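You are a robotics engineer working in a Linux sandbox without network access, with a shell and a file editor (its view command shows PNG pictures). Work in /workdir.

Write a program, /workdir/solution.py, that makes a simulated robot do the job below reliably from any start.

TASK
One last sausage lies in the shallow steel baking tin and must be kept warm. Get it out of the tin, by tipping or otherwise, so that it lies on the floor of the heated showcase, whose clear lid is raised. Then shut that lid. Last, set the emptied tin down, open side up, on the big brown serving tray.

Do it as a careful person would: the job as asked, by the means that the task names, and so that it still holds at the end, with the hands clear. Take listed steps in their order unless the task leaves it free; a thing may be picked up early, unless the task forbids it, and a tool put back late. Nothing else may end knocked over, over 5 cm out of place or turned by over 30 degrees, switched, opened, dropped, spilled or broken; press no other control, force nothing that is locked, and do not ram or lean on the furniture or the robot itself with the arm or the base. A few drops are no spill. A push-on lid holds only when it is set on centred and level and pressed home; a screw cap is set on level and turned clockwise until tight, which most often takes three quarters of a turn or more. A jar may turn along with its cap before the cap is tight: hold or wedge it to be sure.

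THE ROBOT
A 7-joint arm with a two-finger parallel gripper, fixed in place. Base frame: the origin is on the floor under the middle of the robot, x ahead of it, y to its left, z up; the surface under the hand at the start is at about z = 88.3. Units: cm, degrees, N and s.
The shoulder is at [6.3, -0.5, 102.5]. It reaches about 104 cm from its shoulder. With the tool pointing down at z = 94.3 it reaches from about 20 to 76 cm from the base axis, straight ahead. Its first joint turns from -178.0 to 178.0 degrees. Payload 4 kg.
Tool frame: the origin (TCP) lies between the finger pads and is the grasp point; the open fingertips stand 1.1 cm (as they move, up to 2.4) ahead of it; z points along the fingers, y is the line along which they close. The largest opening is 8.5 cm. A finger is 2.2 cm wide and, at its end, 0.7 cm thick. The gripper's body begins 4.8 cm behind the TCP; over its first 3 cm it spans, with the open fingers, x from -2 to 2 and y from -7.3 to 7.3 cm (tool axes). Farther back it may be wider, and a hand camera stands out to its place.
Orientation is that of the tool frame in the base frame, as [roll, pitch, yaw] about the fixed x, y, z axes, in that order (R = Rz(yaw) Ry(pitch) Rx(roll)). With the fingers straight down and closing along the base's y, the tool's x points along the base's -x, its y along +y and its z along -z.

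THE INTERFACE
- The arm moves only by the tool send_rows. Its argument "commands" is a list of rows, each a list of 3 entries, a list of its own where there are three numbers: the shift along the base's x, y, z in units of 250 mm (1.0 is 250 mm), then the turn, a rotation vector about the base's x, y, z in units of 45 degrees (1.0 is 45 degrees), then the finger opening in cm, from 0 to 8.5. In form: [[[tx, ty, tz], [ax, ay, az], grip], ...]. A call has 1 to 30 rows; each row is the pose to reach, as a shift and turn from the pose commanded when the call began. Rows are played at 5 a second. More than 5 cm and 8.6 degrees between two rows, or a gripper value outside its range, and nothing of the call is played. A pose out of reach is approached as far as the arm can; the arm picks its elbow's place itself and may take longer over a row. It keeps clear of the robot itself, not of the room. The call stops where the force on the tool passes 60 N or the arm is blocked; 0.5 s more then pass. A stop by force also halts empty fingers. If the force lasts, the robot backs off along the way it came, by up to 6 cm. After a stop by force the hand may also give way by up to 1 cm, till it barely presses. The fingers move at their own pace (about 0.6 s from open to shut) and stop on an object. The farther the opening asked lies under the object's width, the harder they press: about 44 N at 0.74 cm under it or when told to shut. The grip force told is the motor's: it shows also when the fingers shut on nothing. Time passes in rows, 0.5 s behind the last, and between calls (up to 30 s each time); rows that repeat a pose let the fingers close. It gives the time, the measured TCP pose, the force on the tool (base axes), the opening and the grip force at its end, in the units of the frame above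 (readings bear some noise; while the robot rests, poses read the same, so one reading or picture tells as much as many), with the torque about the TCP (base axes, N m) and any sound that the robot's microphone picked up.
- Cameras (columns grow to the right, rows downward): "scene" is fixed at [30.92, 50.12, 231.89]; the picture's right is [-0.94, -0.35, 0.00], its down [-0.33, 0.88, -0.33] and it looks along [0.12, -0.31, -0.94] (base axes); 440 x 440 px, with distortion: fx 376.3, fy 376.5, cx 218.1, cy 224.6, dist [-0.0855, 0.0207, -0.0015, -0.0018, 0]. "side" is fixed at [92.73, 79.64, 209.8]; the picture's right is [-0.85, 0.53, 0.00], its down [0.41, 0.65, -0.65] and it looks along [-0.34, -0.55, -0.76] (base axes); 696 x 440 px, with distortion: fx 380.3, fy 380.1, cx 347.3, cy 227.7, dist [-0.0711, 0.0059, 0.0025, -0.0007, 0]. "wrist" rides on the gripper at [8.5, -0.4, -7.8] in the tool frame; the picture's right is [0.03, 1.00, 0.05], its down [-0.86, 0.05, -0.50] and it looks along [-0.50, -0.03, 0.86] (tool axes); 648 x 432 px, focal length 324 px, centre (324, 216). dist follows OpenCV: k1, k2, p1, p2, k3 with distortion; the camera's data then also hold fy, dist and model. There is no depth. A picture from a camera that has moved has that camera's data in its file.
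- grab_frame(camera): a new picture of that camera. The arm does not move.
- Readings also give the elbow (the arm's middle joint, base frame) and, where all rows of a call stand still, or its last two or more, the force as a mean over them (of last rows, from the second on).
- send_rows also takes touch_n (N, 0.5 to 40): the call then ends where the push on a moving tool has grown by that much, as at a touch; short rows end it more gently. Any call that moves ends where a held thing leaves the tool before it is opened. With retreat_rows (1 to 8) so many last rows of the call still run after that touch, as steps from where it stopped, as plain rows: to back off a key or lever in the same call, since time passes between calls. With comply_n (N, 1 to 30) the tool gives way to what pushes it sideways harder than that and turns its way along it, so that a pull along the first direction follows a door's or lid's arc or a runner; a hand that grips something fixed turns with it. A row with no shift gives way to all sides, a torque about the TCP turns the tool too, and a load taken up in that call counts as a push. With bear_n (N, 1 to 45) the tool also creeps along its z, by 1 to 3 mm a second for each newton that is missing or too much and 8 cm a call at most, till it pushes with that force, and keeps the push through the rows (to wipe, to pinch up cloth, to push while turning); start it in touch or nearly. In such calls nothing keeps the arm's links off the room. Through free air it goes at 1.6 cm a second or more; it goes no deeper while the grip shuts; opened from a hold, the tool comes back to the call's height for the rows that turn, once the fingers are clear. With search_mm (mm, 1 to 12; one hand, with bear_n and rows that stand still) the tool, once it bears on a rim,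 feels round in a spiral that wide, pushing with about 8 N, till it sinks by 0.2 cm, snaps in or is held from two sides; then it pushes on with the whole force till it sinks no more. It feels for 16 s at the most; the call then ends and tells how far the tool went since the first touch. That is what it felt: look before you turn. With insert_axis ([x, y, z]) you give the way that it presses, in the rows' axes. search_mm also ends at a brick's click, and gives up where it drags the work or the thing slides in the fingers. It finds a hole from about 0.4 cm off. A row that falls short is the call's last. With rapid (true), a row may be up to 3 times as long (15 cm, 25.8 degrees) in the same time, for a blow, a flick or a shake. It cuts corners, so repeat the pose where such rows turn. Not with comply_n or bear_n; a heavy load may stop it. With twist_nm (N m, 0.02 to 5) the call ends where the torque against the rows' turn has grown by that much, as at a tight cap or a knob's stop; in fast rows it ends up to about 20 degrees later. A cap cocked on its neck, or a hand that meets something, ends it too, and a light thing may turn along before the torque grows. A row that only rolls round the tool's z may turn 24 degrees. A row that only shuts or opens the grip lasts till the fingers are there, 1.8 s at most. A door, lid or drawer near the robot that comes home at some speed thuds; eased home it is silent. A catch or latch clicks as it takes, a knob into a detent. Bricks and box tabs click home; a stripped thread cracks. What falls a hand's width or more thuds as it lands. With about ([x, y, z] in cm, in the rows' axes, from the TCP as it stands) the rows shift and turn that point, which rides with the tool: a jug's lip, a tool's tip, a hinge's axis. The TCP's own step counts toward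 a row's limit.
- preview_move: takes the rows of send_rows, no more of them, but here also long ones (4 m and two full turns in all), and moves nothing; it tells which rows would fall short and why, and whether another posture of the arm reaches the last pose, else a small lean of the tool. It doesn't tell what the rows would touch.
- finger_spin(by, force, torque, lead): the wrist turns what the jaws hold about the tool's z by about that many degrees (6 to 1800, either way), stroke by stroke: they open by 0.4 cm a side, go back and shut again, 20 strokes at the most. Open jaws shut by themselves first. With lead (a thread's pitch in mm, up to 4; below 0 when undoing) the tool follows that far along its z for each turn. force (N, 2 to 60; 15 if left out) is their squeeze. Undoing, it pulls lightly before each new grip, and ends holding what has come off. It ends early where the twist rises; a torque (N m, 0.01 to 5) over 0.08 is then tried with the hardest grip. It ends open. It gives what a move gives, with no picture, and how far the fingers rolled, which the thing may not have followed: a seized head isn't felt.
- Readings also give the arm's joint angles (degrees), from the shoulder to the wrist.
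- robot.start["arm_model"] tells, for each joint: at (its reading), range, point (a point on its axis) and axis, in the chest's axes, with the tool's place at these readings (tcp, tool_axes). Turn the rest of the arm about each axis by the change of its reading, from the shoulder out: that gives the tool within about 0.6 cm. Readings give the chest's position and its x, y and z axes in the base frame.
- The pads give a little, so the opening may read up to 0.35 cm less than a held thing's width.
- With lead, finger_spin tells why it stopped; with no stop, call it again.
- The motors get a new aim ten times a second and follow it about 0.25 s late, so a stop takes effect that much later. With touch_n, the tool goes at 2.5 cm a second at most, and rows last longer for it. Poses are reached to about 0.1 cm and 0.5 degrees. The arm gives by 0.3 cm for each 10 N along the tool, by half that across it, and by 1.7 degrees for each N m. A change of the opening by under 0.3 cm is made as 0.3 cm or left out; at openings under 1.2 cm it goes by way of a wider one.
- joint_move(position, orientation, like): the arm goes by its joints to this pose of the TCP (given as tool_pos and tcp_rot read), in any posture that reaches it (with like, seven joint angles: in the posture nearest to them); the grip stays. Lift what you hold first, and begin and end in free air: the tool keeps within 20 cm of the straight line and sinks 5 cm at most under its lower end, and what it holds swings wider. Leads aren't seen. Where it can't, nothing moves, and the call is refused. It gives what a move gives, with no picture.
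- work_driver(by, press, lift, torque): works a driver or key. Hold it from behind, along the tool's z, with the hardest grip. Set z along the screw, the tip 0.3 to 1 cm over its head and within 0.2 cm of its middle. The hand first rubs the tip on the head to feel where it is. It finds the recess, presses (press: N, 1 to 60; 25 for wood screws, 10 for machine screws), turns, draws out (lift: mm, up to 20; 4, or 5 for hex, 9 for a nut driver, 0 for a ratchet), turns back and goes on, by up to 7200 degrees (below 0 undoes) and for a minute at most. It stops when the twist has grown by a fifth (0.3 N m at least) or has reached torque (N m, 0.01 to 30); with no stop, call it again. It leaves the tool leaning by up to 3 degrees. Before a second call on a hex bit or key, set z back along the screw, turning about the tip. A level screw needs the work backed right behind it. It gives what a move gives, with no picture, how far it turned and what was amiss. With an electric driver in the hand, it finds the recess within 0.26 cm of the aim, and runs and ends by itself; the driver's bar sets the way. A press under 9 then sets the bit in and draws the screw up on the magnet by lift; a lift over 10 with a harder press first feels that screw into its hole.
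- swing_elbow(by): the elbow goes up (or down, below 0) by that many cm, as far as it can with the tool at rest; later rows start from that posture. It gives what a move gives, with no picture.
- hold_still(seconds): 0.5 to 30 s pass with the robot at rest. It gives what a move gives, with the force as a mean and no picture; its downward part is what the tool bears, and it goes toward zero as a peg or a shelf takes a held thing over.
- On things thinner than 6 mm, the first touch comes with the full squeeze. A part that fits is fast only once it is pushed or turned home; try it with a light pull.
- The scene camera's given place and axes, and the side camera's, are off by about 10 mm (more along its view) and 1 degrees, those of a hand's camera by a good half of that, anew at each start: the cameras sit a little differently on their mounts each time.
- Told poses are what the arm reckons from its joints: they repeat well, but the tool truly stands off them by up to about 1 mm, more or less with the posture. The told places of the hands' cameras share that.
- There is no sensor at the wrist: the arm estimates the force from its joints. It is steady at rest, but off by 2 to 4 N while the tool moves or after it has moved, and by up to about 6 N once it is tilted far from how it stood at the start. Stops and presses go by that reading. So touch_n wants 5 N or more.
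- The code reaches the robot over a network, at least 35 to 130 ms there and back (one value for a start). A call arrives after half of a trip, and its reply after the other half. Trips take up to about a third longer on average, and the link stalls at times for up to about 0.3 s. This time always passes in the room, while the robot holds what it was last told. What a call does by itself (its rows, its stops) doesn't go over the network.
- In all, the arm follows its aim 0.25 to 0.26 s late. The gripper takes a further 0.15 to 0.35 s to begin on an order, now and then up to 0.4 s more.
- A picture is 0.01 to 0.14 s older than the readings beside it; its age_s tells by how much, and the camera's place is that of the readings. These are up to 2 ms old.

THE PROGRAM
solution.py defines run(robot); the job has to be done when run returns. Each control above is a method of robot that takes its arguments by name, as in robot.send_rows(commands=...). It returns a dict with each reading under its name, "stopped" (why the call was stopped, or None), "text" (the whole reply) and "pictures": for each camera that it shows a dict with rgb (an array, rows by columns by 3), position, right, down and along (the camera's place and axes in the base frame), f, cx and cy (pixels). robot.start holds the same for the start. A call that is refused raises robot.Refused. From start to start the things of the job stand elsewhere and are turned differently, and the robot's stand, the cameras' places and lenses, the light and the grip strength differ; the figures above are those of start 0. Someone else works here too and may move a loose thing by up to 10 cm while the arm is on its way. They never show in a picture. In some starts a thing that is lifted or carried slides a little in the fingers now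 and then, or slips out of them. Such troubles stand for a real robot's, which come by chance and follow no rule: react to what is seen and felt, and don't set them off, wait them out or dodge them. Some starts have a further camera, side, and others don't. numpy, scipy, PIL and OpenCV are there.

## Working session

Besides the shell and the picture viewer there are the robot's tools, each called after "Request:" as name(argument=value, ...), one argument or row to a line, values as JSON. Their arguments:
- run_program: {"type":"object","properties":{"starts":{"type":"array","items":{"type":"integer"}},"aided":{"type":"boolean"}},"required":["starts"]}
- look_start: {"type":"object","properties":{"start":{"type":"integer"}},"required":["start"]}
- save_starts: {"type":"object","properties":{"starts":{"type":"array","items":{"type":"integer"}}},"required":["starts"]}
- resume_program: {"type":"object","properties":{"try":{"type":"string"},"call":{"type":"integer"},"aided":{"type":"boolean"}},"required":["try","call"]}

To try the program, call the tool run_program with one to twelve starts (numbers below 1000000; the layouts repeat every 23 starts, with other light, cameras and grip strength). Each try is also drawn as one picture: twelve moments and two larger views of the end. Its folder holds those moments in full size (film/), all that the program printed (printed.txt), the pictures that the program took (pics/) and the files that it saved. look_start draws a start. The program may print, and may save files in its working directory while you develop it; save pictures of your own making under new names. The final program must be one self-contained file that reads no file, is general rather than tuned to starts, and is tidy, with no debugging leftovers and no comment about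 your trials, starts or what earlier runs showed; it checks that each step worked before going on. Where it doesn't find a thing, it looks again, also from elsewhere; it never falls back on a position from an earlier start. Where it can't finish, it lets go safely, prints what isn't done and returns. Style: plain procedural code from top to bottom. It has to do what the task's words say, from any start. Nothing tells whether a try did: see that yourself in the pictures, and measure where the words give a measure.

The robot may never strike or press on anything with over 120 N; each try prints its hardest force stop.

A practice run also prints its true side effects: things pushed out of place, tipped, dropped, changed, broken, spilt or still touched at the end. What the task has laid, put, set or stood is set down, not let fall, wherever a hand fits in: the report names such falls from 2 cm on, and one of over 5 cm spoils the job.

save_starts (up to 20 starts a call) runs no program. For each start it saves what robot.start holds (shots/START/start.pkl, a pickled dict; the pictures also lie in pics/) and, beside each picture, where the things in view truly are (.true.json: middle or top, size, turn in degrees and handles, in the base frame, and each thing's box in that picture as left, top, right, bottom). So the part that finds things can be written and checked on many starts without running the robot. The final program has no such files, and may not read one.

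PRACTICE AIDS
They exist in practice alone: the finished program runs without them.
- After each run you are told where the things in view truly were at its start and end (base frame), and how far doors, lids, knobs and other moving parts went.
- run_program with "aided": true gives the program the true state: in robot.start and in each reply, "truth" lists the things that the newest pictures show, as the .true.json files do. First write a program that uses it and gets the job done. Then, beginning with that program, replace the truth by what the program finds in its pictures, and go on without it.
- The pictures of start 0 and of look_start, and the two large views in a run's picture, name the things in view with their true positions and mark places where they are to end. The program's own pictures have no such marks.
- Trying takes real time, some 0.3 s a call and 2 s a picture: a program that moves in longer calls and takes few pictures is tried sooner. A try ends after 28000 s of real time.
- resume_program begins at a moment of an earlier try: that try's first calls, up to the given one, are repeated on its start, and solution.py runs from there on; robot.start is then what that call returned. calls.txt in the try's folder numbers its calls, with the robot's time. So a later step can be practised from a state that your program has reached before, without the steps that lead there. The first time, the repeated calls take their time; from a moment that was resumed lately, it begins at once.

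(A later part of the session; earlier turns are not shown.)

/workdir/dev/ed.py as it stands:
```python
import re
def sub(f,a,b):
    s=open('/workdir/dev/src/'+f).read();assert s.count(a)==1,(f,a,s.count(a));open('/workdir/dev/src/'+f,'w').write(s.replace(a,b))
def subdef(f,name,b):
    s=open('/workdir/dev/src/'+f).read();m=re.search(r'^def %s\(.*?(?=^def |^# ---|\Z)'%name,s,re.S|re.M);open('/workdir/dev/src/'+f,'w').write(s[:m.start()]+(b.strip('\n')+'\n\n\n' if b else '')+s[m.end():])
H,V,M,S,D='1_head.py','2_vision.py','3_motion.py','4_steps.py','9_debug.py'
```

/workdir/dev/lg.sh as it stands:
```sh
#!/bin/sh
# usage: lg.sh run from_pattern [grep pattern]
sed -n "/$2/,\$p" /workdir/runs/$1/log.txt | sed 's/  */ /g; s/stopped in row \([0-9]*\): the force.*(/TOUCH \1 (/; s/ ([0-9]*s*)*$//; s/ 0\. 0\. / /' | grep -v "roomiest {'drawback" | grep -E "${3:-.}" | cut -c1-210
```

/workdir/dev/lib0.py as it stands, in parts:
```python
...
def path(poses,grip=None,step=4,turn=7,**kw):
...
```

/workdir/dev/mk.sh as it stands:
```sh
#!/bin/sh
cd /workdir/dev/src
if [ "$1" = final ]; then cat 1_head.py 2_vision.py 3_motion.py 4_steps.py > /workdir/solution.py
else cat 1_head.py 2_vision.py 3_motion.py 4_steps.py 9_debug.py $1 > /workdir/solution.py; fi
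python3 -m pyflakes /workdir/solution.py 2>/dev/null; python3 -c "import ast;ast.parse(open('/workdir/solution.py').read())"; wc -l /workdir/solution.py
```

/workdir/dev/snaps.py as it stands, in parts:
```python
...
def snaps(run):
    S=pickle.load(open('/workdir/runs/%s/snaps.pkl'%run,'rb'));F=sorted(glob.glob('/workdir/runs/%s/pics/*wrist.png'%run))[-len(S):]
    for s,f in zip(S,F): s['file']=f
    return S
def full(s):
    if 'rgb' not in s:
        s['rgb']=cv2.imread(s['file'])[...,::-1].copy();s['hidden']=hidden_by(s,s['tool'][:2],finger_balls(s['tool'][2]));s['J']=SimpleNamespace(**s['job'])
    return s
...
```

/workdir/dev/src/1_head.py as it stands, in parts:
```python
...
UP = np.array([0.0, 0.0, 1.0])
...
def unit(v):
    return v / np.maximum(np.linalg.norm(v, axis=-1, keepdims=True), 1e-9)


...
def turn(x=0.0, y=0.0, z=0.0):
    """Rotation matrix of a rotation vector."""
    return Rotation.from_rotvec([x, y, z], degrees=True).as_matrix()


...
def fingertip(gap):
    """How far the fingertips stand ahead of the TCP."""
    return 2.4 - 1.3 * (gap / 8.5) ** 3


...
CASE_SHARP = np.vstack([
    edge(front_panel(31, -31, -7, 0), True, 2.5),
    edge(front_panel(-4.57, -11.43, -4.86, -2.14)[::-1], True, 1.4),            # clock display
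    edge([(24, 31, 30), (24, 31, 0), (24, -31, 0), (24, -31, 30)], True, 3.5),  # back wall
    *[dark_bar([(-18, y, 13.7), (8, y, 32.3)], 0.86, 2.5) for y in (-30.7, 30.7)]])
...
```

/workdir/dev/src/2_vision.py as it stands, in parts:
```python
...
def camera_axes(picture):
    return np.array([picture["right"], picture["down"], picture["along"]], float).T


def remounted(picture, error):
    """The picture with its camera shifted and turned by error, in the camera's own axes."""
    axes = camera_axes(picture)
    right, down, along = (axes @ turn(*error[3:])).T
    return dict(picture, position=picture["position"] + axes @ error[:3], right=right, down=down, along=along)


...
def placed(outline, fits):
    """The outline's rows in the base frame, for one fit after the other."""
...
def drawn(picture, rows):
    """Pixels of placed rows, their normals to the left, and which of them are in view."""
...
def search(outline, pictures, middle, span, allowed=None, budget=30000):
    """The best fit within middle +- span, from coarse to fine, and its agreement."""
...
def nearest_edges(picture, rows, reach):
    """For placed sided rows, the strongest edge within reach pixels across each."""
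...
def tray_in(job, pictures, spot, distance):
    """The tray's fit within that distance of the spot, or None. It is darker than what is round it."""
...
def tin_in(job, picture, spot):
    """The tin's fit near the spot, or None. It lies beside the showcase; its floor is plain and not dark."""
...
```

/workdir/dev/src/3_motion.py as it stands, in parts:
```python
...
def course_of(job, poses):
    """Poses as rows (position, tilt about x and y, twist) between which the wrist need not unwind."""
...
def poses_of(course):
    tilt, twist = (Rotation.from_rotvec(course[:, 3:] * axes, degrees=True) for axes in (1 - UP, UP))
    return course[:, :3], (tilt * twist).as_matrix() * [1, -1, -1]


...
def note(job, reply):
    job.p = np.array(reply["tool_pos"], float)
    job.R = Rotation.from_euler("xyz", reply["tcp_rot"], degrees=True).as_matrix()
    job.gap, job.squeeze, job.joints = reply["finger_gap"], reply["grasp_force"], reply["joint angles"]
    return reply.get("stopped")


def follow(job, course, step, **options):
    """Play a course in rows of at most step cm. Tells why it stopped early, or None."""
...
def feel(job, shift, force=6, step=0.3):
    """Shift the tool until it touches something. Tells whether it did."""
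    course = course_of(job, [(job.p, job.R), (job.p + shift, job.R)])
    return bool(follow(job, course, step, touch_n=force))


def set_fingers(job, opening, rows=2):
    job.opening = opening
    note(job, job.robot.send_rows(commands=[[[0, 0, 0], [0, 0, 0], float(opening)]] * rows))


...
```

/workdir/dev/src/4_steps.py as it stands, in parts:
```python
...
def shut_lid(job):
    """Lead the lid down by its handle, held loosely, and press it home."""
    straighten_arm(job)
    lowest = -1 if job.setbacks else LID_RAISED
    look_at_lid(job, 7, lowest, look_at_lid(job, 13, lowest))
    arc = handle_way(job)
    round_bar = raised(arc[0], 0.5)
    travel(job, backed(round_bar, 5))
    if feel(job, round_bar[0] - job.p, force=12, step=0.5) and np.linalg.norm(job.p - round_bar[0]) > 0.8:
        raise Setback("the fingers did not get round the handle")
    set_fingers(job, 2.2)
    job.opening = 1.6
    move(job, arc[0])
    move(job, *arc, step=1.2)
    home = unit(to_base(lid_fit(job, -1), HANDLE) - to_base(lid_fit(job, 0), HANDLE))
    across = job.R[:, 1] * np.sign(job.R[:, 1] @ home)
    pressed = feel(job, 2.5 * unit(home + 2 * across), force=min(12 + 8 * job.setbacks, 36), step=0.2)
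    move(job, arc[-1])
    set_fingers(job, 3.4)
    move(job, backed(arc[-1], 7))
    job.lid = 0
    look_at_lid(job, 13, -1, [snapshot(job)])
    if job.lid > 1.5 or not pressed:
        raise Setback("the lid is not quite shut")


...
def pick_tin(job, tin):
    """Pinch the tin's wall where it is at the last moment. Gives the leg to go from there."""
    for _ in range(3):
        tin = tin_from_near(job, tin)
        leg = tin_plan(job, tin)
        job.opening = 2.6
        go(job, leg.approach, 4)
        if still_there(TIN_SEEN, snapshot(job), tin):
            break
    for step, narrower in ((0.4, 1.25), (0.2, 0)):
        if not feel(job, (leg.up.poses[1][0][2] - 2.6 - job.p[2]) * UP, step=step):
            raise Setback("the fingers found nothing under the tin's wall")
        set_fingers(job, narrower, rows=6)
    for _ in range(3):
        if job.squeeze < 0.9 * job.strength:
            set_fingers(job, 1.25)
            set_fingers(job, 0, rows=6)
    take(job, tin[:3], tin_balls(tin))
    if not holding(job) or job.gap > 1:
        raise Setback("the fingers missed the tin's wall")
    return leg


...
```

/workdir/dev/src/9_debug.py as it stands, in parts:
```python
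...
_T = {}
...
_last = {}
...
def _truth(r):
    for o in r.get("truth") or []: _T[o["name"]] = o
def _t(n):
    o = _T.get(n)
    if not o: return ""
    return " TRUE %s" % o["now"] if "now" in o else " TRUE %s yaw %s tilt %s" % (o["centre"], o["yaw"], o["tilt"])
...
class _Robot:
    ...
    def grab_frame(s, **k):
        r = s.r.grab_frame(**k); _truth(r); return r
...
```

```bash
cd /workdir; for s in 150 151 153; do echo == $s; awk '{printf "%s:%s%s ", $1, $2, ($4=="grab_frame"?"G":($4=="joint_move"?"J":""))}' runs/049_start$s/calls.txt | sed 's/.* \(7[5-9]:\)/\1/'; echo; done; ls runs/049_start153/pics | tr '\n' ' '; cd dev; ./lg.sh 050_start153 "put_sausage_in ==" | head -50
```

```text
== 150
79:162.8 80:164.8 81:164.9G 82:169.8 83:171.3 84:171.3G 85:173.9 86:174.6 87:174.7G 88:190.3 89:190.4G 90:194.8 91:196.9 92:198.2 93:200.3 94:201.6 95:203.8 96:207.1 97:209.6J 98:212.7 99:214.3 100:214.3G 101:218.6 102:219.3 103:219.3G 104:222.2 105:223.0 106:223.0G 107:256.6 108:256.6G 109:260.5 110:262.0 111:262.0G 112:290.8 113:290.8G 114:295.4 115:302.0 116:303.1 117:305.4 118:307.2 119:308.7 120:312.7 121:318.6 122:323.0 123:325.8 124:327.1 125:328.8 126:333.0 127:335.2 128:335.3G 129:338.5 130:340.0 131:340.0G 132:345.9 133:348.0J 
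== 151
79:172.9 80:173.6 81:173.7G 82:185.5 83:185.6G 84:190.9 85:192.5 86:192.6G 87:203.3 88:203.4G 89:208.9 90:210.5 91:210.6G 92:222.8 93:222.8G 94:227.2 95:229.4 96:230.8 97:232.9 98:234.5 99:236.7 100:240.7 101:244.0 102:246.0 103:246.0G 104:249.8 105:250.6 106:250.7G 107:253.7 108:254.4 109:254.5G 110:265.4 111:265.5G 112:270.1 113:272.3 114:273.7 115:275.9 116:277.6 117:279.4 118:283.4 119:288.9 120:292.5 121:295.6 122:296.9 123:298.5 124:300.7 125:302.1 126:302.2G 127:304.8 128:305.6 129:305.7G 130:311.6 
== 153
79:165.8 80:165.8G 81:170.5 82:171.2 83:171.3G 84:173.9 85:174.7 86:174.8G 87:208.3 88:208.4G 89:213.0 90:215.2 91:216.3 92:218.5 93:220.2 94:221.8 95:225.8 96:232.3 97:233.9 98:237.2 99:239.4 100:240.8 101:242.1 102:245.0 103:246.4J 104:249.9 105:251.7 106:251.7G 107:256.4 108:257.1 109:257.2G 110:260.2 111:261.0 112:261.1G 113:271.1 114:271.1G 115:275.1 116:277.3 117:278.6 118:280.8 119:282.3 120:284.5 121:288.0 122:291.1J 123:295.2 124:297.0 125:297.0G 126:301.6 127:302.3 128:302.4G 129:305.4 130:306.2 131:306.2G 132:315.6 133:315.7G 134:319.5 135:321.6 136:322.7 137:324.9 138:327.0 139:329.1 140:330.5 141:332.6 142:336.1 143:338.6J 144:342.1 145:343.8 146:343.8G 147:347.9 148:348.6 149:348.7G 150:351.8 151:352.6 152:352.6G 153:361.8 154:361.8G 155:366.2 156:367.7 157:367.8G 158:370.2 159:371.0 160:371.0G 161:384.8 162:384.8G 163:389.1 164:391.3 165:392.5 166:394.8 167:396.6 168:397.4 169:401.1 170:408.0 171:412.3 172:415.1 173:417.2 174:418.7 175:420.9 176:422.4 177:422.5G 178:425.7 179:427.2 180:427.3G 181:433.4 182:442.8J 
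000_scene.json 000_scene.png 000_side.json 000_side.png 000_wrist.json 000_wrist.png 007_wrist.json 007_wrist.png 009_wrist.json 009_wrist.png 012_wrist.json 012_wrist.png 014_wrist.json 014_wrist.png 017_wrist.json 017_wrist.png 019_wrist.json 019_wrist.png 022_wrist.json 022_wrist.png 028_wrist.json 028_wrist.png 030_wrist.json 030_wrist.png 072_wrist.json 072_wrist.png 076_wrist.json 076_wrist.png 078_wrist.json 078_wrist.png 091_wrist.json 091_wrist.png 094_wrist.json 094_wrist.png 100_wrist.json 100_wrist.png 103_wrist.json 103_wrist.png 107_wrist.json 107_wrist.png 110_wrist.json 110_wrist.png 131_wrist.json 131_wrist.png 134_wrist.json 134_wrist.png 138_wrist.json 138_wrist.png 140_wrist.json 140_wrist.png 153_wrist.json 153_wrist.png 156_wrist.json 156_wrist.png 159_wrist.json 159_wrist.png 162_wrist.json 162_wrist.png 176_wrist.json 176_wrist.png 179_wrist.json 179_wrist.png 183_wrist.json 183_wrist.png 185_wrist.json 185_wrist.png 188_wrist.json 188_wrist.png 192_wrist.json 192_wrist.png 194_wrist.json 194_wrist.png 211_wrist.json 211_wrist.png 214_wrist.json 214_wrist.png t123 put_sausage_in ==== DONE
t126 follow -> [ 24.8 9.3 118.5 -0. 0. 26.4] | p [ 24.7 9.31 118.47] gap 8.47 0.1N F [0.0, 1.6, -0.1] q [ 37 -14 7 93 2 101 -4] |
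t131 follow -> [ 40.1 -22.1 156.6 1.9 -80. -88.6] | p [ 40.17 -22.16 156.62] gap 3.37 0.1N F [3.0, -1.1, -0.8] q [ 31 -26 51 61 -15 63 -60] |
t131 snapshot 11
t131 search showcase lid [ 87.35 -21. 133.89 0. 60.84 1.38 1. ] 0.33 TRUE 61.1
t132 follow -> [ 46.1 -22. 155.6 1.9 -80. -88.6] | p [ 46.23 -21.9 155.56] gap 3.37 0.2N F [1.5, -1.4, -0.1] q [ 37 -22 57 63 -17 56 -58] |
t132 snapshot 12
t132 search showcase lid [ 87.35 -21. 133.89 0. 60.85 1.38 1. ] 0.40 TRUE 61.1
t134 follow -> [ 48.1 -21.9 155.8 1.9 -80. -88.6] | p [ 48.02 -21.95 155.89] gap 3.37 0.1N F [0.0, 1.4, -2.3] q [ 42 -20 62 61 -18 57 -58] |
t136 follow {'touch_n': 12} -> [ 53. -21.8 154.9 1.8 -79.8 -88.7] | p [ 53.11 -21.87 154.86] gap 3.37 0.2N F [0.6, 0.6, -0.1] q [ 53 -17 73 60 -20 53 -57] |
t138 set_fingers 2.20 p [ 52.97 -21.85 154.83] gap 2.18 1.3N F [0.2, 0.8, -0.7] q [ 53 -17 72 60 -20 53 -57]
t139 follow -> [ 53. -21.8 154.4 1.9 -80. -88.6] | p [ 53.06 -21.85 154.5 ] gap 1.63 0.6N F [-0.2, -0.9, -0.6] q [ 51 -18 71 62 -20 51 -56] |
t147 follow -> [ 52.5 -21.8 114.8 1.4 -60. -88.6] | p [ 52.51 -21.78 114.83] gap 1.66 1.7N F [3.4, -0.8, 2.6] q [ 57 -28 80 116 -14 17 -41] |
t149 follow {'touch_n': 12} -> [ 52. -21.8 112.4 1.6 -60. -88.5] | p [ 52.91 -21.78 114.06] gap 1.66 1.6N F [2.2, -0.9, 2.5] q [ 59 -29 82 117 -14 15 -41] | TOUCH 8
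t150 follow -> [ 52.5 -21.8 114.8 1.4 -60. -88.6] | p [ 52.37 -21.83 114.74] gap 1.59 0.0N F [1.9, 0.7, -1.6] q [ 56 -29 80 116 -14 17 -41] |
t152 set_fingers 3.40 p [ 52.38 -21.82 114.75] gap 3.40 0.1N F [2.0, 0.8, -1.5] q [ 57 -29 80 116 -14 17 -41]
t153 follow -> [ 46.5 -22. 118.3 1.4 -60. -88.6] | p [ 46.45 -22.05 118.35] gap 3.40 0.0N F [0.1, 0.5, 0.0] q [ 37 -30 65 116 -13 27 -42] |
t153 snapshot 13
t154 follow -> [ 40.3 -22.1 119.1 1.7 -70. -88.6] | p [ 40.24 -22.08 119.16] gap 3.40 0.1N F [2.5, -0.1, -0.9] q [ 29 -44 58 125 -12 22 -37] |
t154 snapshot 14
t154 search showcase lid [ 87.35 -21. 133.89 0. 0.06 1.38 1. ] 0.35 TRUE 0.7
t154 shut_lid ==== DONE
t157 set_fingers 0.00 p [ 40.28 -22.08 119.15] gap 0.00 21.1N F [2.4, -0.2, -0.9] q [ 29 -44 59 125 -12 22 -37]
t161 follow -> [ 24.8 9.3 118.5 -0. 0. 26.4] | p [ 24.8 9.26 118.48] gap 0.00 21.1N F [-0.8, 1.0, 1.1] q [ 34 -14 5 93 1 101 -2] |
t165 follow -> [ 69.7 37. 123.8 22.6 -38.9 30.2] | p [ 69.69 37.03 123.77] gap 0.00 21.1N F [1.1, 0.1, -0.6] q [33 30 7 47 -6 58 2] |
t166 snapshot 15
t166 search serving tray [ 81.43 43.93 88.99 -84.62 0.98] 0.55 TRUE [80.8, 43.8, 89.4] yaw -174.0 tilt 0
t171 follow -> [ 38.6 6.2 111.3 5.6 -29.5 10.8] | p [ 38.57 6.1 111.33] gap 8.51 0.0N F [1.0, 0.9, 0.3] q [ 33 -20 14 117 10 53 -11] |
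t172 snapshot 16
t172 search bowl [43.08 0.83 88.99 0. 0.99] 0.20
t172 search baking tray [42.39 6.92 88.99 1.45 0.97] 0.46 TRUE [42.0, 7.0, 89.1] yaw -88.0 tilt 1
t174 follow -> [ 39. 6.3 102. 5.6 -29.5 10.8] | p [ 38.95 6.25 101.98] gap 8.51 0.0N F [-0.2, 0.6, 1.6] q [ 31 -14 16 132 11 33 -12] |
t175 snapshot 17
t175 search baking tray [42.44 7.02 88.99 2.21 0.96] 0.42 TRUE [42.0, 7.0, 89.1] yaw -88.0 tilt 1
t175 tin_plan N 21 tilt 49 grip (10, 90, -40) 20 bowl 0.0 d 6.9 room 2.8 [ 81.43 43.93 90.99 105.38 0.96]
t192 follow -> [ 35. 8.3 96. -39.8 -9.9 -91.4] | p [35.05 8.27 96. ] gap 2.59 0.1N F [1.4, -0.6, 1.0] q [ 49 20 0 115 34 74 -159] |
t192 snapshot 18
t192 search baking tray [41.97 7.15 88.9 2.08 0.96] 0.28 TRUE [42.0, 7.0, 89.1] yaw -88.0 tilt 1
t192 search baking tray [41.96 7.26 88.99 1.97 0.96] 0.28 TRUE [42.0, 7.0, 89.1] yaw -88.0 tilt 1
t192 still_there True
t196 follow {'touch_n': 6} -> [ 35. 8.3 90.4 -39.6 -10.4 -91.5] | p [35. 8.25 91.19] gap 2.59 0.1N F [0.6, 0.4, 2.0] q [ 50 26 0 118 36 66 -164] | TOUCH 14
t198 set_fingers 1.25 p [34.99 8.25 91.19] gap 1.33 0.2N F [0.0, 0.2, 0.5] q [ 50 26 0 118 36 66 -164]
t200 follow {'touch_n': 6} -> [ 35. 8.2 90.4 -39.6 -10.3 -91.4] | p [34.99 8.29 91.15] gap 1.33 0.4N F [0.8, 1.2, 0.2] q [ 50 26 1 118 36 66 -165] | TOUCH 3
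t202 set_fingers 0.00 p [34.98 8.26 91.21] gap 0.55 26.7N F [-1.3, -0.5, 0.7] q [ 50 26 1 119 36 66 -165]
t204 follow -> [ 35. 8.3 93. -39.8 -9.9 -91.4] | p [35.01 8.26 92.9 ] gap 0.44 25.3N F [-0.1, -0.6, 0.0] q [ 49 24 0 117 35 69 -162] |
t205 follow -> [ 32.5 8.2 93. -39.8 -9.9 -91.4] | p [32.43 8.18 93.08] gap 0.44 25.3N F [3.0, -0.1, 0.4] q [ 52 22 -1 120 33 70 -164] |
t209 follow -> [ 34.3 8.3 109.1 -42.4 22.5 -76.9] | p [ 34.37 8.2 109.05] gap 0.37 24.1N F [-1.3, 0.2, -2.7] q [ 36 27 0 83 21 114 -112] |
t217 follow -> [ 76.9 35.9 109.8 -12.3 -46.4 26.2] | p [ 76.92 35.87 109.82] gap 0.37 24.1N F [1.6, -0.4, -2.0] q [ 35 52 -20 35 59 72 -26] |
t220 follow -> [ 82. 36.1 93.6 26.8 -34.8 8. ] | p [81.96 36.13 93.67] gap 0.41 24.9N F [0.3, -2.5, -3.7] q [ 6 60 -41 56 40 31 -34] |
t223 follow {'touch_n': 8} -> [ 82. 36.1 90.9 26.8 -34.7 8.3] | p [82.02 36.14 91.95] gap 0.37 24.1N F [0.1, -0.7, -0.2] q [ 5 61 -41 57 40 28 -35] | TOUCH 12
```

```bash
cd /workdir; cat runs/0[3-5]*/log.txt | grep SOUND | sed 's/^t[0-9]* //' | sed 's/[0-9.]\+/N/g' | sort | uniq -c | sort -rn | head; grep -n -E " 14[5-9]\." runs/050_start153/calls.txt; cd dev; cat > src/x9.py <<'E'
def run(robot):
    job = SimpleNamespace(robot=robot, opening=1.6, mount=np.zeros(6), counter=88.3, setbacks=0, held=None,
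        shoulder=np.array([6., 0, 102.5]), case=None, lid=0, tray=None, bowl=None)
    note(job, robot.start)
    def tell(s):
        f = _last["wrist_force"]
        r = job.robot.grab_frame(camera="wrist"); _truth(r)
        print(s, job.p, "gap %.2f %.0fN" % (job.gap, job.squeeze), f, _t("showcase lid"))
    tell("start")
    p0, R0 = job.p, job.R
    for k in range(1, 10):
        s = follow(job, course_of(job, [(job.p, job.R), (p0 + k * 0.2 * unit(np.array([-0.5, 0, -2.4])), R0)]), 0.3)
        tell("%s %s" % (k, (s or "")[:50]))
        if np.linalg.norm(_last["wrist_force"]) > 40: break
    follow(job, course_of(job, [(job.p, job.R), (p0, R0)]), 0.5); tell("back")
E
./mk.sh x9.py
```

```text
      7 SOUND heard: thud
67:67 145.6 s send_rows
68:68 147.1 s send_rows
69:69 149.3 s send_rows
1417 /workdir/solution.py
```

Request:
resume_program(
  try="050_start153",
  call=68,
  aided=true,
)

```text
start 153: the program ran to its end; ended at 155 s after 15 calls; force stops 0; side effects: showcase lid is still touched; picture: runs/051_start153/film.png
truly, at the start (base frame, cm): sausage middle [42.0, 6.7, 89.9], turned -88.0 degrees; heated showcase floor top [75.9, -21.1, 97.0], turned -88.0 degrees; showcase lid middle [72.3, -21.2, 145.2], turned to 61.1 degrees (shut 0.0, open 72.0); baking tray middle [42.0, 7.0, 89.1], turned -88.0 degrees; serving tray middle [80.8, 43.8, 89.4], turned -174.0 degrees
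truly, at the end (base frame, cm): sausage middle [69.5, -11.3, 98.1], turned -88.0 degrees; heated showcase floor top [75.9, -21.1, 97.0], turned -88.0 degrees; showcase lid middle [69.6, -21.3, 126.5], turned to 1.1 degrees (shut 0.0, open 72.0); baking tray middle [42.0, 7.0, 89.1], turned -88.0 degrees; serving tray middle [80.8, 43.8, 89.4], turned -174.0 degrees; showcase heat dial middle [54.5, -43.7, 93.5], turned to 0.0 degrees (shut 0.0, open 180.0)
truly, parts that move: showcase lid turns from 0 (shut) to 72 (open) degrees: 61.1 at the start, 1.1 to 61.1 on the way, 1.1 at the end; showcase heat dial turns from 0 (shut) to 180 (open) degrees: 0 at the start, 0 to 0 on the way, 0 at the end
start [ 52.5  -21.77 114.85] gap 1.66 2N [3.4, -0.8, 2.6]  TRUE 2.0
1  [ 52.57 -21.79 114.68] gap 1.66 2N [6.0, -1.0, 3.1]  TRUE 1.8
2  [ 52.57 -21.79 114.6 ] gap 1.78 3N [8.8, -1.5, 5.8]  TRUE 1.7
3  [ 52.64 -21.79 114.44] gap 1.85 7N [13.7, -0.6, 8.5]  TRUE 1.5
4  [ 52.64 -21.79 114.3 ] gap 1.96 9N [20.0, -0.9, 11.6]  TRUE 1.3
5  [ 52.63 -21.8  114.19] gap 2.07 13N [28.1, -1.0, 16.9]  TRUE 1.3
6  [ 52.66 -21.81 114.05] gap 2.26 16N [35.9, -3.0, 21.8]  TRUE 1.1
back [ 52.19 -21.69 114.41] gap 2.07 13N [29.6, -2.2, 13.0]  TRUE 1.1
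```

```bash
cd /workdir; for r in runs/04[4-7]* runs/050*; do grep -H "fit_case_and_mount" $r/log.txt | tail -1; done | python3 -c "
import sys,re,numpy as np
E=[]
for l in sys.stdin:
    g=re.findall(r'\[([^\]]*)\]',l)
    if len(g)<3: continue
    a=np.array(g[0].split(),float);m=np.array(g[1].split(),float);t=np.array(g[2].split(','),float)
    e=a[:3]-t;E.append(e)
    if abs(e).max()>0.3: print(l[5:17],e.round(2),m)
E=np.array(E);print(len(E),E.mean(0),E.std(0))
"; for r in runs/04[4-7]* runs/050*; do grep "showcase lid" $r/log.txt | tail -1 | sed 's/.*TRUE//; s/(.*//'; done | sort | uniq -c
```

```text
045_start110 [-0.16 -0.15  0.34] [ 0.32  0.45 -0.58  0.34 -0.1   0.73]
045_start118 [-0.1  -0.14  0.42] [-0.69  1.57 -1.69  0.2  -0.31 -0.37]
046_start100 [-0.19 -0.26  0.51] [ 0.2  -0.09  0.46 -0.18 -0.2  -0.07]
047_start114 [-0.07 -0.31  0.11] [-0.27  0.3  -0.27  0.34  0.04 -0.14]
050_start151 [0.06 0.14 0.6 ] [ 0.33  0.16  0.43 -0.36  0.05  0.16]
050_start153 [ 0.25 -0.17  0.49] [-0.32 -0.69  1.01  0.48  0.2   0.4 ]
40 [-0.002   -0.0605   0.11125] [0.09985489 0.09692652 0.16910333]
     35  -0.0 
      1  0.1 
      2  0.2 
      1  0.3 
      1  0.7 grep: runs/044_start92/log.txt: No such file or directory
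grep: runs/044_start92/log.txt: No such file or directory
```

```bash
cd /workdir/dev; cat > src/x10.py <<'E'
def run(robot):
    job = SimpleNamespace(robot=robot, opening=1.6, mount=np.zeros(6), counter=88.3, setbacks=0, held=None,
        shoulder=np.array([6., 0, 102.5]), case=None, lid=0, tray=None, bowl=None)
    note(job, robot.start)
    def tell(s):
        f = _last["wrist_force"]
        r = job.robot.grab_frame(camera="wrist"); _truth(r)
        t = _T["baking tray"]; c = np.array(t["centre"]); inward = turn(z=t["yaw"] + 90)[:, 0]
        inward *= np.sign(inward @ (c - job.p))
        tip = job.p + 2.4 * job.R[:, 2]
        print(s, job.p, course_of(job, [(job.p, job.R)])[0, 3:], "gap %.2f %.0fN" % (job.gap, job.squeeze), f, _t("baking tray"), t["size"], t["foot_top_z"],
              "tip inside rim %.2f (aim .62) z %.2f" % ((tip - c) @ inward + t["size"][1] / 2, tip[2]))
    tell("start")
    set_fingers(job, 1.25, rows=6); tell("1.25")
    print(feel(job, -1.5 * UP, step=0.2)); tell("feel")
    set_fingers(job, 0, rows=6); tell("0")
E
./mk.sh x10.py
```

```text
1418 /workdir/solution.py
```

Request:
resume_program(
  try="049_start153",
  call=115,
  aided=true,
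)

```text
start 153: the program ran to its end; ended at 281 s after 7 calls; force stops 0; side effects: the hand isn't clear of baking tray; picture: runs/052_start153/film.png
truly, at the start (base frame, cm): sausage middle [42.0, 6.7, 89.9], turned -88.0 degrees; heated showcase floor top [75.9, -21.1, 97.0], turned -88.0 degrees; showcase lid middle [72.3, -21.2, 145.2], turned to 61.1 degrees (shut 0.0, open 72.0); baking tray middle [42.0, 7.0, 89.1], turned -88.0 degrees; serving tray middle [80.8, 43.8, 89.4], turned -174.0 degrees
truly, at the end (base frame, cm): sausage middle [69.6, -11.3, 98.1], turned -88.0 degrees; heated showcase floor top [75.9, -21.1, 97.0], turned -88.0 degrees; showcase lid middle [69.6, -21.3, 126.4], turned to 0.7 degrees (shut 0.0, open 72.0); baking tray middle [41.0, 15.3, 89.1], turned 97.0 degrees; serving tray middle [80.8, 43.8, 89.4], turned -174.0 degrees; cereal bowl middle [43.4, 40.0, 91.2], turned -138.0 degrees
truly, parts that move: showcase lid turns from 0 (shut) to 72 (open) degrees: 61.1 at the start, 0.7 to 61.1 on the way, 0.7 at the end; showcase heat dial turns from 0 (shut) to 180 (open) degrees: 0 at the start, 0 to 0 on the way, 0 at the end
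start [34.15 12.53 92.27] [ 50.69  -1.04 101.59] gap 2.63 0N [-2.3, 1.6, 0.0]  TRUE [40.7, 15.2, 89.1] yaw 97.0 tilt 1 [30.1, 16.0, 1.4] [88.3, 90.0] tip inside rim 1.44 (aim .62) z 90.75
1.25 [34.25 12.54 92.26] [ 50.59  -1.06 101.6 ] gap 1.26 0N [-1.7, 1.4, -1.2]  TRUE [41.0, 15.3, 89.1] yaw 97.0 tilt 1 [30.1, 16.0, 1.4] [88.3, 90.0] tip inside rim 1.23 (aim .62) z 90.74
True
feel [34.22 12.52 92.22] [ 50.69  -1.04 101.59] gap 1.26 0N [-1.6, 1.0, 0.2]  TRUE [41.0, 15.3, 89.1] yaw 97.0 tilt 1 [30.1, 16.0, 1.4] [88.3, 90.0] tip inside rim 1.20 (aim .62) z 90.70
0 [34.22 12.52 92.22] [ 50.69  -1.04 101.59] gap 0.00 21N [-2.3, 0.8, -1.5]  TRUE [41.0, 15.3, 89.1] yaw 97.0 tilt 1 [30.1, 16.0, 1.4] [88.3, 90.0] tip inside rim 1.20 (aim .62) z 90.70
```

Request:
resume_program(
  try="049_start151",
  call=94,
  aided=true,
)

```text
start 151: the program ran to its end; ended at 233 s after 7 calls; force stops 0; side effects: the hand isn't clear of baking tray; picture: runs/053_start151/film.png
truly, at the start (base frame, cm): sausage middle [33.2, 20.9, 90.0], turned -89.0 degrees; heated showcase floor top [71.0, -25.4, 97.0], turned -89.0 degrees; showcase lid middle [66.7, -25.5, 144.4], turned to 58.0 degrees (shut 0.0, open 72.0); baking tray middle [33.2, 21.1, 89.2], turned -89.0 degrees; serving tray middle [76.0, 34.5, 89.6], turned 59.0 degrees
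truly, at the end (base frame, cm): sausage middle [64.8, -15.4, 98.1], turned -88.0 degrees; heated showcase floor top [71.0, -25.4, 97.0], turned -89.0 degrees; showcase lid middle [64.8, -25.5, 126.2], turned to -0.0 degrees (shut 0.0, open 72.0); baking tray middle [38.5, 22.1, 89.3], turned -90.0 degrees; serving tray middle [76.0, 34.5, 89.6], turned 59.0 degrees; cereal bowl middle [36.7, 50.2, 91.1], turned -120.0 degrees
truly, parts that move: showcase lid turns from 0 (shut) to 72 (open) degrees: 58 at the start, -0 to 58 on the way, -0 at the end; showcase heat dial turns from 0 (shut) to 180 (open) degrees: 0 at the start, 0 to 0 on the way, 0 at the end
start [41.85 22.04 92.02] [-20.54  18.48 -85.14] gap 2.59 0N [0.9, 0.9, 3.6]  TRUE [38.5, 22.1, 89.3] yaw -90.0 tilt 1 [33.5, 17.8, 1.6] [88.3, 90.2] tip inside rim 6.29 (aim .62) z 89.89
1.25 [41.86 22.06 91.92] [-20.54  18.48 -85.14] gap 1.28 0N [0.6, 1.1, -0.1]  TRUE [38.5, 22.1, 89.3] yaw -90.0 tilt 1 [33.5, 17.8, 1.6] [88.3, 90.2] tip inside rim 6.28 (aim .62) z 89.79
True
feel [41.89 22.04 91.81] [-20.57  18.34 -85.02] gap 1.28 0N [-0.1, 0.8, 1.5]  TRUE [38.5, 22.1, 89.3] yaw -90.0 tilt 1 [33.5, 17.8, 1.6] [88.3, 90.2] tip inside rim 6.25 (aim .62) z 89.68
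0 [41.8  22.06 91.83] [-20.66  18.33 -85.04] gap 0.00 33N [0.1, 1.2, 1.1]  TRUE [38.5, 22.1, 89.3] yaw -90.0 tilt 1 [33.5, 17.8, 1.6] [88.3, 90.2] tip inside rim 6.34 (aim .62) z 89.70
```

Request:
resume_program(
  try="049_start150",
  call=90,
  aided=true,
)

```text
start 150: the program ran to its end; ended at 201 s after 7 calls; force stops 0; side effects: the hand isn't clear of baking tray; picture: runs/054_start150/film.png
truly, at the start (base frame, cm): sausage middle [42.0, -1.9, 89.0], turned -97.0 degrees; heated showcase floor top [75.9, -30.2, 96.2], turned -97.0 degrees; showcase lid middle [71.7, -29.7, 143.6], turned to 58.0 degrees (shut 0.0, open 72.0); baking tray middle [42.0, -1.7, 88.4], turned -97.0 degrees; serving tray middle [84.2, 23.5, 88.7], turned -100.0 degrees; breakfast plate middle [42.0, -17.5, 76.3], turned -138.0 degrees; breakfast plate middle [42.0, -17.5, 75.4], turned 57.0 degrees; breakfast plate middle [42.0, -17.4, 74.5], turned -49.0 degrees; breakfast plate middle [42.0, -17.5, 73.6], turned 125.0 degrees; showcase heat dial middle [51.4, -49.5, 92.7], turned to 0.0 degrees (shut 0.0, open 180.0)
truly, at the end (base frame, cm): sausage middle [71.1, -19.6, 97.2], turned -96.0 degrees; heated showcase floor top [75.9, -30.2, 96.2], turned -97.0 degrees; showcase lid middle [69.8, -29.5, 125.4], turned to -0.0 degrees (shut 0.0, open 72.0); baking tray middle [38.4, -9.0, 88.3], turned -97.0 degrees; serving tray middle [84.2, 23.5, 88.7], turned -100.0 degrees; breakfast plate middle [42.0, -17.5, 76.3], turned -138.0 degrees; breakfast plate middle [42.0, -17.5, 75.4], turned 57.0 degrees; breakfast plate middle [42.0, -17.4, 74.5], turned -49.0 degrees; breakfast plate middle [42.0, -17.5, 73.6], turned 125.0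 degrees; cereal bowl middle [41.1, 29.3, 90.3], turned -95.0 degrees
truly, parts that move: showcase lid turns from 0 (shut) to 72 (open) degrees: 58 at the start, -0 to 58 on the way, -0 at the end; showcase heat dial turns from 0 (shut) to 180 (open) degrees: 0 at the start, 0 to 0 on the way, 0 at the end
start [33.9  -1.89 90.78] [ 28.63 -12.76  84.77] gap 2.56 0N [-0.7, 0.2, 0.2]  TRUE [38.3, -9.0, 88.3] yaw -97.0 tilt 0 [31.9, 16.9, 1.5] [87.5, 89.0] tip inside rim 3.58 (aim .62) z 88.73
1.25 [33.89 -1.89 90.78] [ 28.62 -12.86  84.74] gap 1.27 0N [-1.5, 0.8, -0.9]  TRUE [38.4, -9.0, 88.3] yaw -97.0 tilt 0 [31.9, 16.9, 1.5] [87.5, 89.0] tip inside rim 3.48 (aim .62) z 88.73
True
feel [33.91 -1.94 90.7 ] [ 28.63 -12.76  84.77] gap 1.27 0N [-0.8, 0.9, 0.1]  TRUE [38.4, -9.0, 88.3] yaw -97.0 tilt 0 [31.9, 16.9, 1.5] [87.5, 89.0] tip inside rim 3.50 (aim .62) z 88.65
0 [33.91 -1.94 90.7 ] [ 28.63 -12.76  84.77] gap 0.00 18N [-0.6, 1.6, -0.8]  TRUE [38.4, -9.0, 88.3] yaw -97.0 tilt 0 [31.9, 16.9, 1.5] [87.5, 89.0] tip inside rim 3.50 (aim .62) z 88.65
```

```bash
cd /workdir/dev; ./mk.sh final >/dev/null; cat t10.py | head -40; cat snaps.py; cat > c1.py <<'E'
import sys,re,glob,numpy as np
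sys.path.insert(0,'/workdir'); import solution as S
E=[]
for f in sorted(glob.glob('/workdir/runs/0[345]*/log.txt')):
    L=open(f).read().split('\n')
    c=[l for l in L if 'fit_case_and_mount' in l]
    if not c: continue
    g=re.findall(r'\[([^\]]*)\]',c[-1])
    if len(g)<3: continue
    a=np.array(g[0].split(),float);t=np.array(g[2].split(','),float)
    for l in L:
        if 'put_sausage_in ==' in l: break
        if "{'touch_n': 6}" in l and 'stopped' in l:
            g=re.findall(r'\[([^\]]*)\]',l); row=np.array(g[0].split(),float); p=np.array(g[1].split(),float)
            if len(row)<6 or p[2]<t[2]: continue
            gap=float(re.search(r'gap ([\d.]+)',l).group(1))
            R=S.poses_of(row[None])[1][0]
            low=p[2]+S.fingertip(gap)*R[2,2]-1.1*abs(R[2,0])-(gap/2+.7)*abs(R[2,1])
            E.append((low-t[2],a[2]-t[2],np.linalg.norm(row[3:5])))
            if abs(low-t[2]+.35)>.15: print(f[14:26],np.round(E[-1],2),g[2],gap)
E=np.array(E);print(len(E),E.mean(0),E.std(0),np.corrcoef(E.T).round(2))
E
python3 c1.py | tail -30
```

```text
from snaps import *
import snaps as sn
_s=sn.search;last={}
def s2(*a,**k):
    r=_s(*a,**k);last['r']=r;return r
sn.search=s2
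R=[r.split('/')[-2] for r in sorted(glob.glob('/workdir/runs/%s*/snaps.pkl'%sys.argv[2]))]
for r in R[int(sys.argv[1])::2]:
    S=snaps(r)
    if len(S)<10 or 'serving tray' not in S[8]['truth'] or S[0]['job'].get('case') is not None: continue
    J=full(S[8])['J'];P=[remounted(full(s),J.mount) for s in S[:3]];t=S[3]['truth']['serving tray']
    spot=to_base(J.case,(-15,30,0));f=sn.tray_in(J,P,spot,70);f,sc=last['r']
    sh=[np.log(cv2.blur(p["rgb"][..., 1].astype(np.float32), (7, 7)) + 25) for p in P]
    d=[(mean_over(TRAY_OUTSIDE,f[None],p,s)-mean_over(TRAY_INSIDE,f[None],p,s))[0] for p,s in zip(P,sh)]
    b0=J.bowl;sn.note_bowl(J,P,spot,70)
    print(r,'%.1f %.0f sc %.2f'%(np.linalg.norm(f[:2]-t['centre'][:2]),wrap(2*(f[5]-t['yaw']-90))/2,sc),np.round(d,2),'bowl %.2f %.1f'%(last['r'][1],np.linalg.norm(J.bowl-b0)),flush=True)
import pickle,glob,cv2,sys
exec(''.join(open('/workdir/dev/src/%s.py'%n).read() for n in('1_head','2_vision','3_motion','4_steps')))
np.set_printoptions(precision=2,suppress=True,linewidth=200)
def snaps(run):
    S=pickle.load(open('/workdir/runs/%s/snaps.pkl'%run,'rb'));F=sorted(glob.glob('/workdir/runs/%s/pics/*wrist.png'%run))[-len(S):]
    for s,f in zip(S,F): s['file']=f
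    return S
def full(s):
    if 'rgb' not in s:
        s['rgb']=cv2.imread(s['file'])[...,::-1].copy();s['hidden']=hidden_by(s,s['tool'][:2],finger_balls(s['tool'][2]));s['J']=SimpleNamespace(**s['job'])
    return s
def sheet(ims,labels,cols=4,scale=.6):
    ims=[cv2.putText(np.ascontiguousarray(i).copy(),l,(5,25),0,.8,(255,255,0),2) for i,l in zip(ims,labels)]
    ims+=[ims[0]*0]*(-len(ims)%cols)
    cv2.imwrite('/workdir/dev/out/m.png',cv2.resize(np.vstack([np.hstack(ims[i:i+cols]) for i in range(0,len(ims),cols)]),None,fx=scale,fy=scale,interpolation=cv2.INTER_AREA)[...,::-1])
def overlay(s,outline,fit,im=None,col=(0,255,0)):
    im=s['rgb'].copy() if im is None else im
    px,n,seen=drawn(s,placed(outline,fit))
    for q in px[seen]: cv2.circle(im,tuple(int(round(v)) for v in q),2,col,-1)
    return im
if __name__=='__main__':
    L=[(a.split(':')[0],int(k)) for a in sys.argv[1:] for k in a.split(':')[1].split(',')]
    sheet([full(snaps(r)[k-1])['rgb'] for r,k in L],['%s:%d'%(r[4:],k) for r,k in L])
046_start102 [ 0.09  0.16 14.6 ] -1.4, -0.1, 2.7 1.96
046_start103 [ 1.000e-02 -1.000e-01  1.507e+01] -1.6, -0.2, 1.4 1.77
046_start104 [ 0.07  0.18 15.03] -2.3, -2.4, -1.3 2.0
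046_start105 [ 0.03  0.09 15.3 ] -0.5, 1.8, 2.0 2.24
046_start106 [ 0.03  0.11 15.06] 0.7, 1.6, -0.8 2.01
046_start107 [ 0.02  0.04 15.11] -3.0, 1.3, 1.3 2.29
046_start108 [ 0.03  0.03 15.16] -0.9, -0.5, 1.5 2.01
046_start109 [ 0.12  0.14 14.85] -0.1, -0.4, 1.5 1.95
046_start111 [ 0.14 -0.23 15.  ] -1.3, 0.2, 0.1 2.29
046_start112 [ 0.03  0.14 14.92] 0.4, 0.6, -0.2 1.96
046_start94/ [1.00e-02 1.00e-02 1.53e+01] -1.5, -0.6, 1.2 2.16
047_start103 [-0.    0.   14.78] -0.6, -0.2, 0.9 1.96
047_start113 [-1.000e-02  1.200e-01  1.484e+01] 1.2, 0.4, 2.6 2.27
047_start114 [ 0.04  0.11 25.1 ] 0.9, 1.0, 0.8 2.11
047_start115 [ 0.03  0.17 15.2 ] -0.3, 0.9, 0.9 2.28
047_start116 [ 0.1   0.15 15.01] -1.0, -1.1, 1.6 2.04
047_start120 [ 0.08  0.19 15.01] -1.8, 0.1, 1.9 1.93
047_start121 [ 0.05  0.15 14.91] -0.3, 0.2, 1.8 2.05
047_start122 [-0.03  0.07 19.91] -0.6, 0.5, 0.4 2.16
047_start123 [ 0.03  0.05 14.83] -0.4, 0.6, 1.5 2.04
047_start124 [-0.09 -0.04 14.7 ] -0.3, 1.0, 1.6 2.2
047_start134 [ 0.07  0.05 15.2 ] 0.5, 0.4, 1.2 2.24
047_start141 [-1.00e-02  4.00e-02  1.45e+01] 1.1, 0.3, 0.4 2.08
050_start146 [ 0.    0.08 14.98] -0.9, 0.8, -1.2 2.03
050_start150 [ 0.06  0.13 14.89] -2.1, 0.9, 0.9 2.0
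050_start151 [-0.   0.6 14.9] 1.7, 0.6, 0.0 2.24
050_start153 [ 0.35  0.49 15.  ] -1.6, 0.5, -0.4 2.29
64 [ 0.04501499  0.1        15.46083095] [0.05982157 0.14593449 1.9662512 ] [[ 1.    0.2  -0.23]
 [ 0.2   1.    0.03]
 [-0.23  0.03  1.  ]]
```

```bash
cd /workdir/dev; cat > c2.py <<'E'
from snaps import *
import snaps as sn
def unmount(p,e):
    axes=camera_axes(p)@turn(*e[3:]).T
    r,d,a=axes.T
    return dict(p,position=p['position']-axes@e[:3],right=r,down=d,along=a)
def fit2(pictures, case):
    def unpack(x): return case + [*x[6:9], 0, 0, x[9], 0], x[:6]
    def views(x):
        fit, error = unpack(x)
        return [(remounted(picture, error), placed(CASE_SHARP, fit)) for picture in pictures]
    def misses(x):
        off = np.concatenate([((drawn(*view)[0] - pixels) * normals).sum(1)[seen] for view, (pixels, normals, seen) in zip(views(x), edges)])
        return np.r_[np.sign(off) * np.sqrt(np.log1p((4 * off / reach) ** 2)), x[:6] / 0.6, x[6:] / [3,3,.01,3]]
    x = np.zeros(10)
    for reach in (16, 10, 6, 4, 3, 3):
        edges = [nearest_edges(*view, reach) for view in views(x)]
        x = least_squares(misses, x, max_nfev=15).x
    return unpack(x)
R=[r.split('/')[-2] for r in sorted(glob.glob('/workdir/runs/04[5-7]*/snaps.pkl')+glob.glob('/workdir/runs/050*/snaps.pkl'))]
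for r in R[int(sys.argv[1])::2]:
    S=snaps(r)
    if len(S)<17 or S[6]['job']['case'] is None: continue
    J=full(S[8])['J'];P=[full(s) for s in S[1:6]];top=np.array(S[8]['truth']['heated showcase floor']['top'])
    c=J.case.copy();c[2]=top[2];c2,m2=fit2(P,c)
    L=open('/workdir/runs/%s/log.txt'%r).read().split('\n')
    k=[i for i,l in enumerate(L) if 'tin_plan' in l][0]
    n=[int(l.split()[2]) for l in L[:k] if ' snapshot ' in l][-1]
    kt=[i for i,l in enumerate(L[:k]) if 'serving tray' in l][-1]
    nt=[int(l.split()[2]) for l in L[:kt] if ' snapshot ' in l][-1]
    s=full(S[n-1]);t=s['truth']['baking tray'];out=[]
    for case,m in ((J.case,J.mount),(c2,m2)):
        K=s['J'];K.case=case;K.counter=case[2]-8.5
        K.tray=tray_in(K,[remounted(unmount(full(S[nt-1]),J.mount),m)],K.tray[:3],8)
        f=tin_in(K,remounted(unmount(s,J.mount),m),np.array(t['centre']))
        if f is None: out.append(None);continue
        out.append(np.array([(f[:3]-t['centre'])@turn(z=f[5])[:,0],f[6]*8.05-t['size'][1]/2]))
    print(r,J.case[:3]-top,c2[:3]-top,*out,flush=True)
E
export OMP_NUM_THREADS=1; (python3 c2.py 0 > out/a0.txt 2>&1 &  python3 c2.py 1 > out/a1.txt 2>&1; wait); cat out/a0.txt out/a1.txt | sed 's/  */ /g' | sort
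```

```text
 File "/workdir/dev/c2.py", line 35, in <module>
 File "<string>", line 459, in tin_in
 f=tin_in(K,remounted(unmount(s,J.mount),m),np.array(t['centre']))
045_start101 [ 0.02 -0.12 0.07] [ 0.07 -0.13 0. ] [-0.03 -0.19] [-0.09 -0.17]
045_start102 [ 0.04 -0.01 0.15] [ 0.13 -0.02 0.01] [ 0.06 -0.27] [ 0.08 -0.24]
045_start110 [-0.16 -0.15 0.34] [ 0.12 -0.07 0.01] [-0.17 -0.23] [-0.24 -0.17]
045_start117 [ 0.03 -0.1 -0.03] [ 0.01 -0.09 -0. ] [-0.07 -0.14] [-0.08 -0.15]
045_start119 [0.05 0. 0.11] [ 0.11 -0.01 0.01] [-0.02 -0.17] [ 0.03 -0.2 ]
045_start79 [ 0.01 -0.17 -0.05] [-0.02 -0.16 -0. ] [-0.06 -0.18] [-0.12 -0.22]
045_start95 [-0.08 -0.02 0.19] [ 0.05 -0.06 0.01] [ 0.06 -0.27] [ 0.03 -0.24]
046_start100 [-0.19 -0.26 0.51] [ 0.15 -0.26 0.02] [ 0.18 -0.13] [ 0.22 -0.07]
046_start103 [ 0.04 -0.07 -0.1 ] [-0.03 -0.05 -0.01] [ 0.01 -0.2 ] [ 0.02 -0.21]
046_start105 [ 0. -0.14 0.09] [ 0.06 -0.15 0. ] [ 0.11 -0.15] [ 0.17 -0.12]
046_start107 [-0.02 -0.07 0.04] [ 0.01 -0.08 0. ] [-0.19 -0.1 ] [-0.18 -0.12]
046_start109 [-0.05 -0.1 0.14] [ 0.05 -0.16 0.01] [ 0.01 -0.1 ] [-0.09 -0.15]
046_start112 [-0.18 0.02 0.14] [-0.14 -0.08 0.01] [-0.06 -0.08] [-0.07 -0.11]
047_start103 [-0.04 -0.02 0. ] [-0.04 -0.02 -0. ] [-0.01 -0.13] [-0.06 -0.22]
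047_start114 [-0.07 -0.31 0.11] [-0. -0.33 0.01] [-0.03 -0.12] [ 0.15 -0.14]
047_start116 [0.06 0.06 0.15] [0.16 0.05 0.01] [ 0.16 -0.21] [ 0.07 -0.2 ]
047_start121 [ 0.16 -0.02 0.15] [ 0.26 -0.07 0.01] [ 0.13 -0.23] [ 0.19 -0.21]
047_start123 [ 0.11 -0.03 0.05] [ 0.14 -0.03 0. ] [-0.13 -0.14] [ 0.24 -0.1 ]
047_start134 [ 0. -0.04 0.05] [ 0.03 -0.03 0. ] [ 0.01 -0.16] [ 0.17 -0.16]
050_start146 [0.06 0.04 0.08] [0.1 0.04 0. ] [ 0.02 -0.15] [ 0. -0.15]
050_start151 [0.06 0.14 0.6 ] [0.46 0.06 0.02] [ 0.14 -0.34] [ 0.13 -0.29]
Traceback (most recent call last):
TypeError: 'NoneType' object is not subscriptable
```

```bash
cd /workdir/dev; sed -i 's/k \* 0.2 \* unit(np.array(\[-0.5, 0, -2.4\]))/k * 0.3 * unit(np.array([0.49, 0, -0.87]))/; s/range(1, 10)/range(1, 12)/; s/> 40/> 30/' src/x9.py; ./mk.sh x9.py
```

```text
1417 /workdir/solution.py
```

Request:
resume_program(
  try="050_start153",
  call=68,
  aided=true,
)

```text
start 153: the program ran to its end; ended at 155 s after 17 calls; force stops 0; side effects: showcase lid is still touched; picture: runs/055_start153/film.png
truly, at the start (base frame, cm): sausage middle [42.0, 6.7, 89.9], turned -88.0 degrees; heated showcase floor top [75.9, -21.1, 97.0], turned -88.0 degrees; showcase lid middle [72.3, -21.2, 145.2], turned to 61.1 degrees (shut 0.0, open 72.0); baking tray middle [42.0, 7.0, 89.1], turned -88.0 degrees; serving tray middle [80.8, 43.8, 89.4], turned -174.0 degrees
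truly, at the end (base frame, cm): sausage middle [69.5, -11.3, 98.1], turned -88.0 degrees; heated showcase floor top [75.9, -21.1, 97.0], turned -88.0 degrees; showcase lid middle [69.7, -21.3, 126.1], turned to -0.0 degrees (shut 0.0, open 72.0); baking tray middle [42.0, 7.0, 89.1], turned -88.0 degrees; serving tray middle [80.8, 43.8, 89.4], turned -174.0 degrees; showcase heat dial middle [54.5, -43.7, 93.5], turned to 0.0 degrees (shut 0.0, open 180.0)
truly, parts that move: showcase lid turns from 0 (shut) to 72 (open) degrees: 61.1 at the start, -0 to 61.1 on the way, -0 at the end; showcase heat dial turns from 0 (shut) to 180 (open) degrees: 0 at the start, 0 to 0 on the way, 0 at the end
start [ 52.5  -21.77 114.85] gap 1.66 2N [3.4, -0.8, 2.6]  TRUE 2.0
1  [ 52.64 -21.78 114.59] gap 1.63 1N [2.3, -1.1, 1.6]  TRUE 1.6
2  [ 52.75 -21.79 114.38] gap 1.63 0N [0.3, 0.9, 2.4]  TRUE 1.2
3  [ 52.95 -21.79 114.04] gap 1.63 1N [1.7, 0.2, 1.6]  TRUE 0.6
4  [ 53.09 -21.77 113.8 ] gap 1.63 1N [0.6, 0.6, 0.9]  TRUE 0.3
5  [ 53.16 -21.75 113.65] gap 1.63 0N [-4.3, 3.4, 3.4]  TRUE -0.0
6  [ 53.15 -21.75 113.61] gap 1.70 2N [-10.1, 4.1, 10.2]  TRUE -0.0
7  [ 53.15 -21.78 113.57] gap 1.81 5N [-24.3, 7.6, 21.8]  TRUE -0.0
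back [ 53.2  -21.77 113.75] gap 1.59 0N [-1.9, 0.2, 0.8]  TRUE -0.0
```

```bash
cd /workdir/dev; python3 - <<'E'
from ed import *
sub(S,'''    pressed = feel(job, 2.5 * unit(home + 2 * across), force=min(12 + 8 * job.setbacks, 36), step=0.2)
''','''    pressed = any(feel(job, push, force=min(12 + 8 * job.setbacks, 36), step=0.2)
                  for push in (1.8 * home, 2.5 * unit(home + 2 * across)))
''')
sub(S,"job.opening = 2.6","job.opening = 3.2")
E
./mk.sh
```

```text
1403 /workdir/solution.py
```

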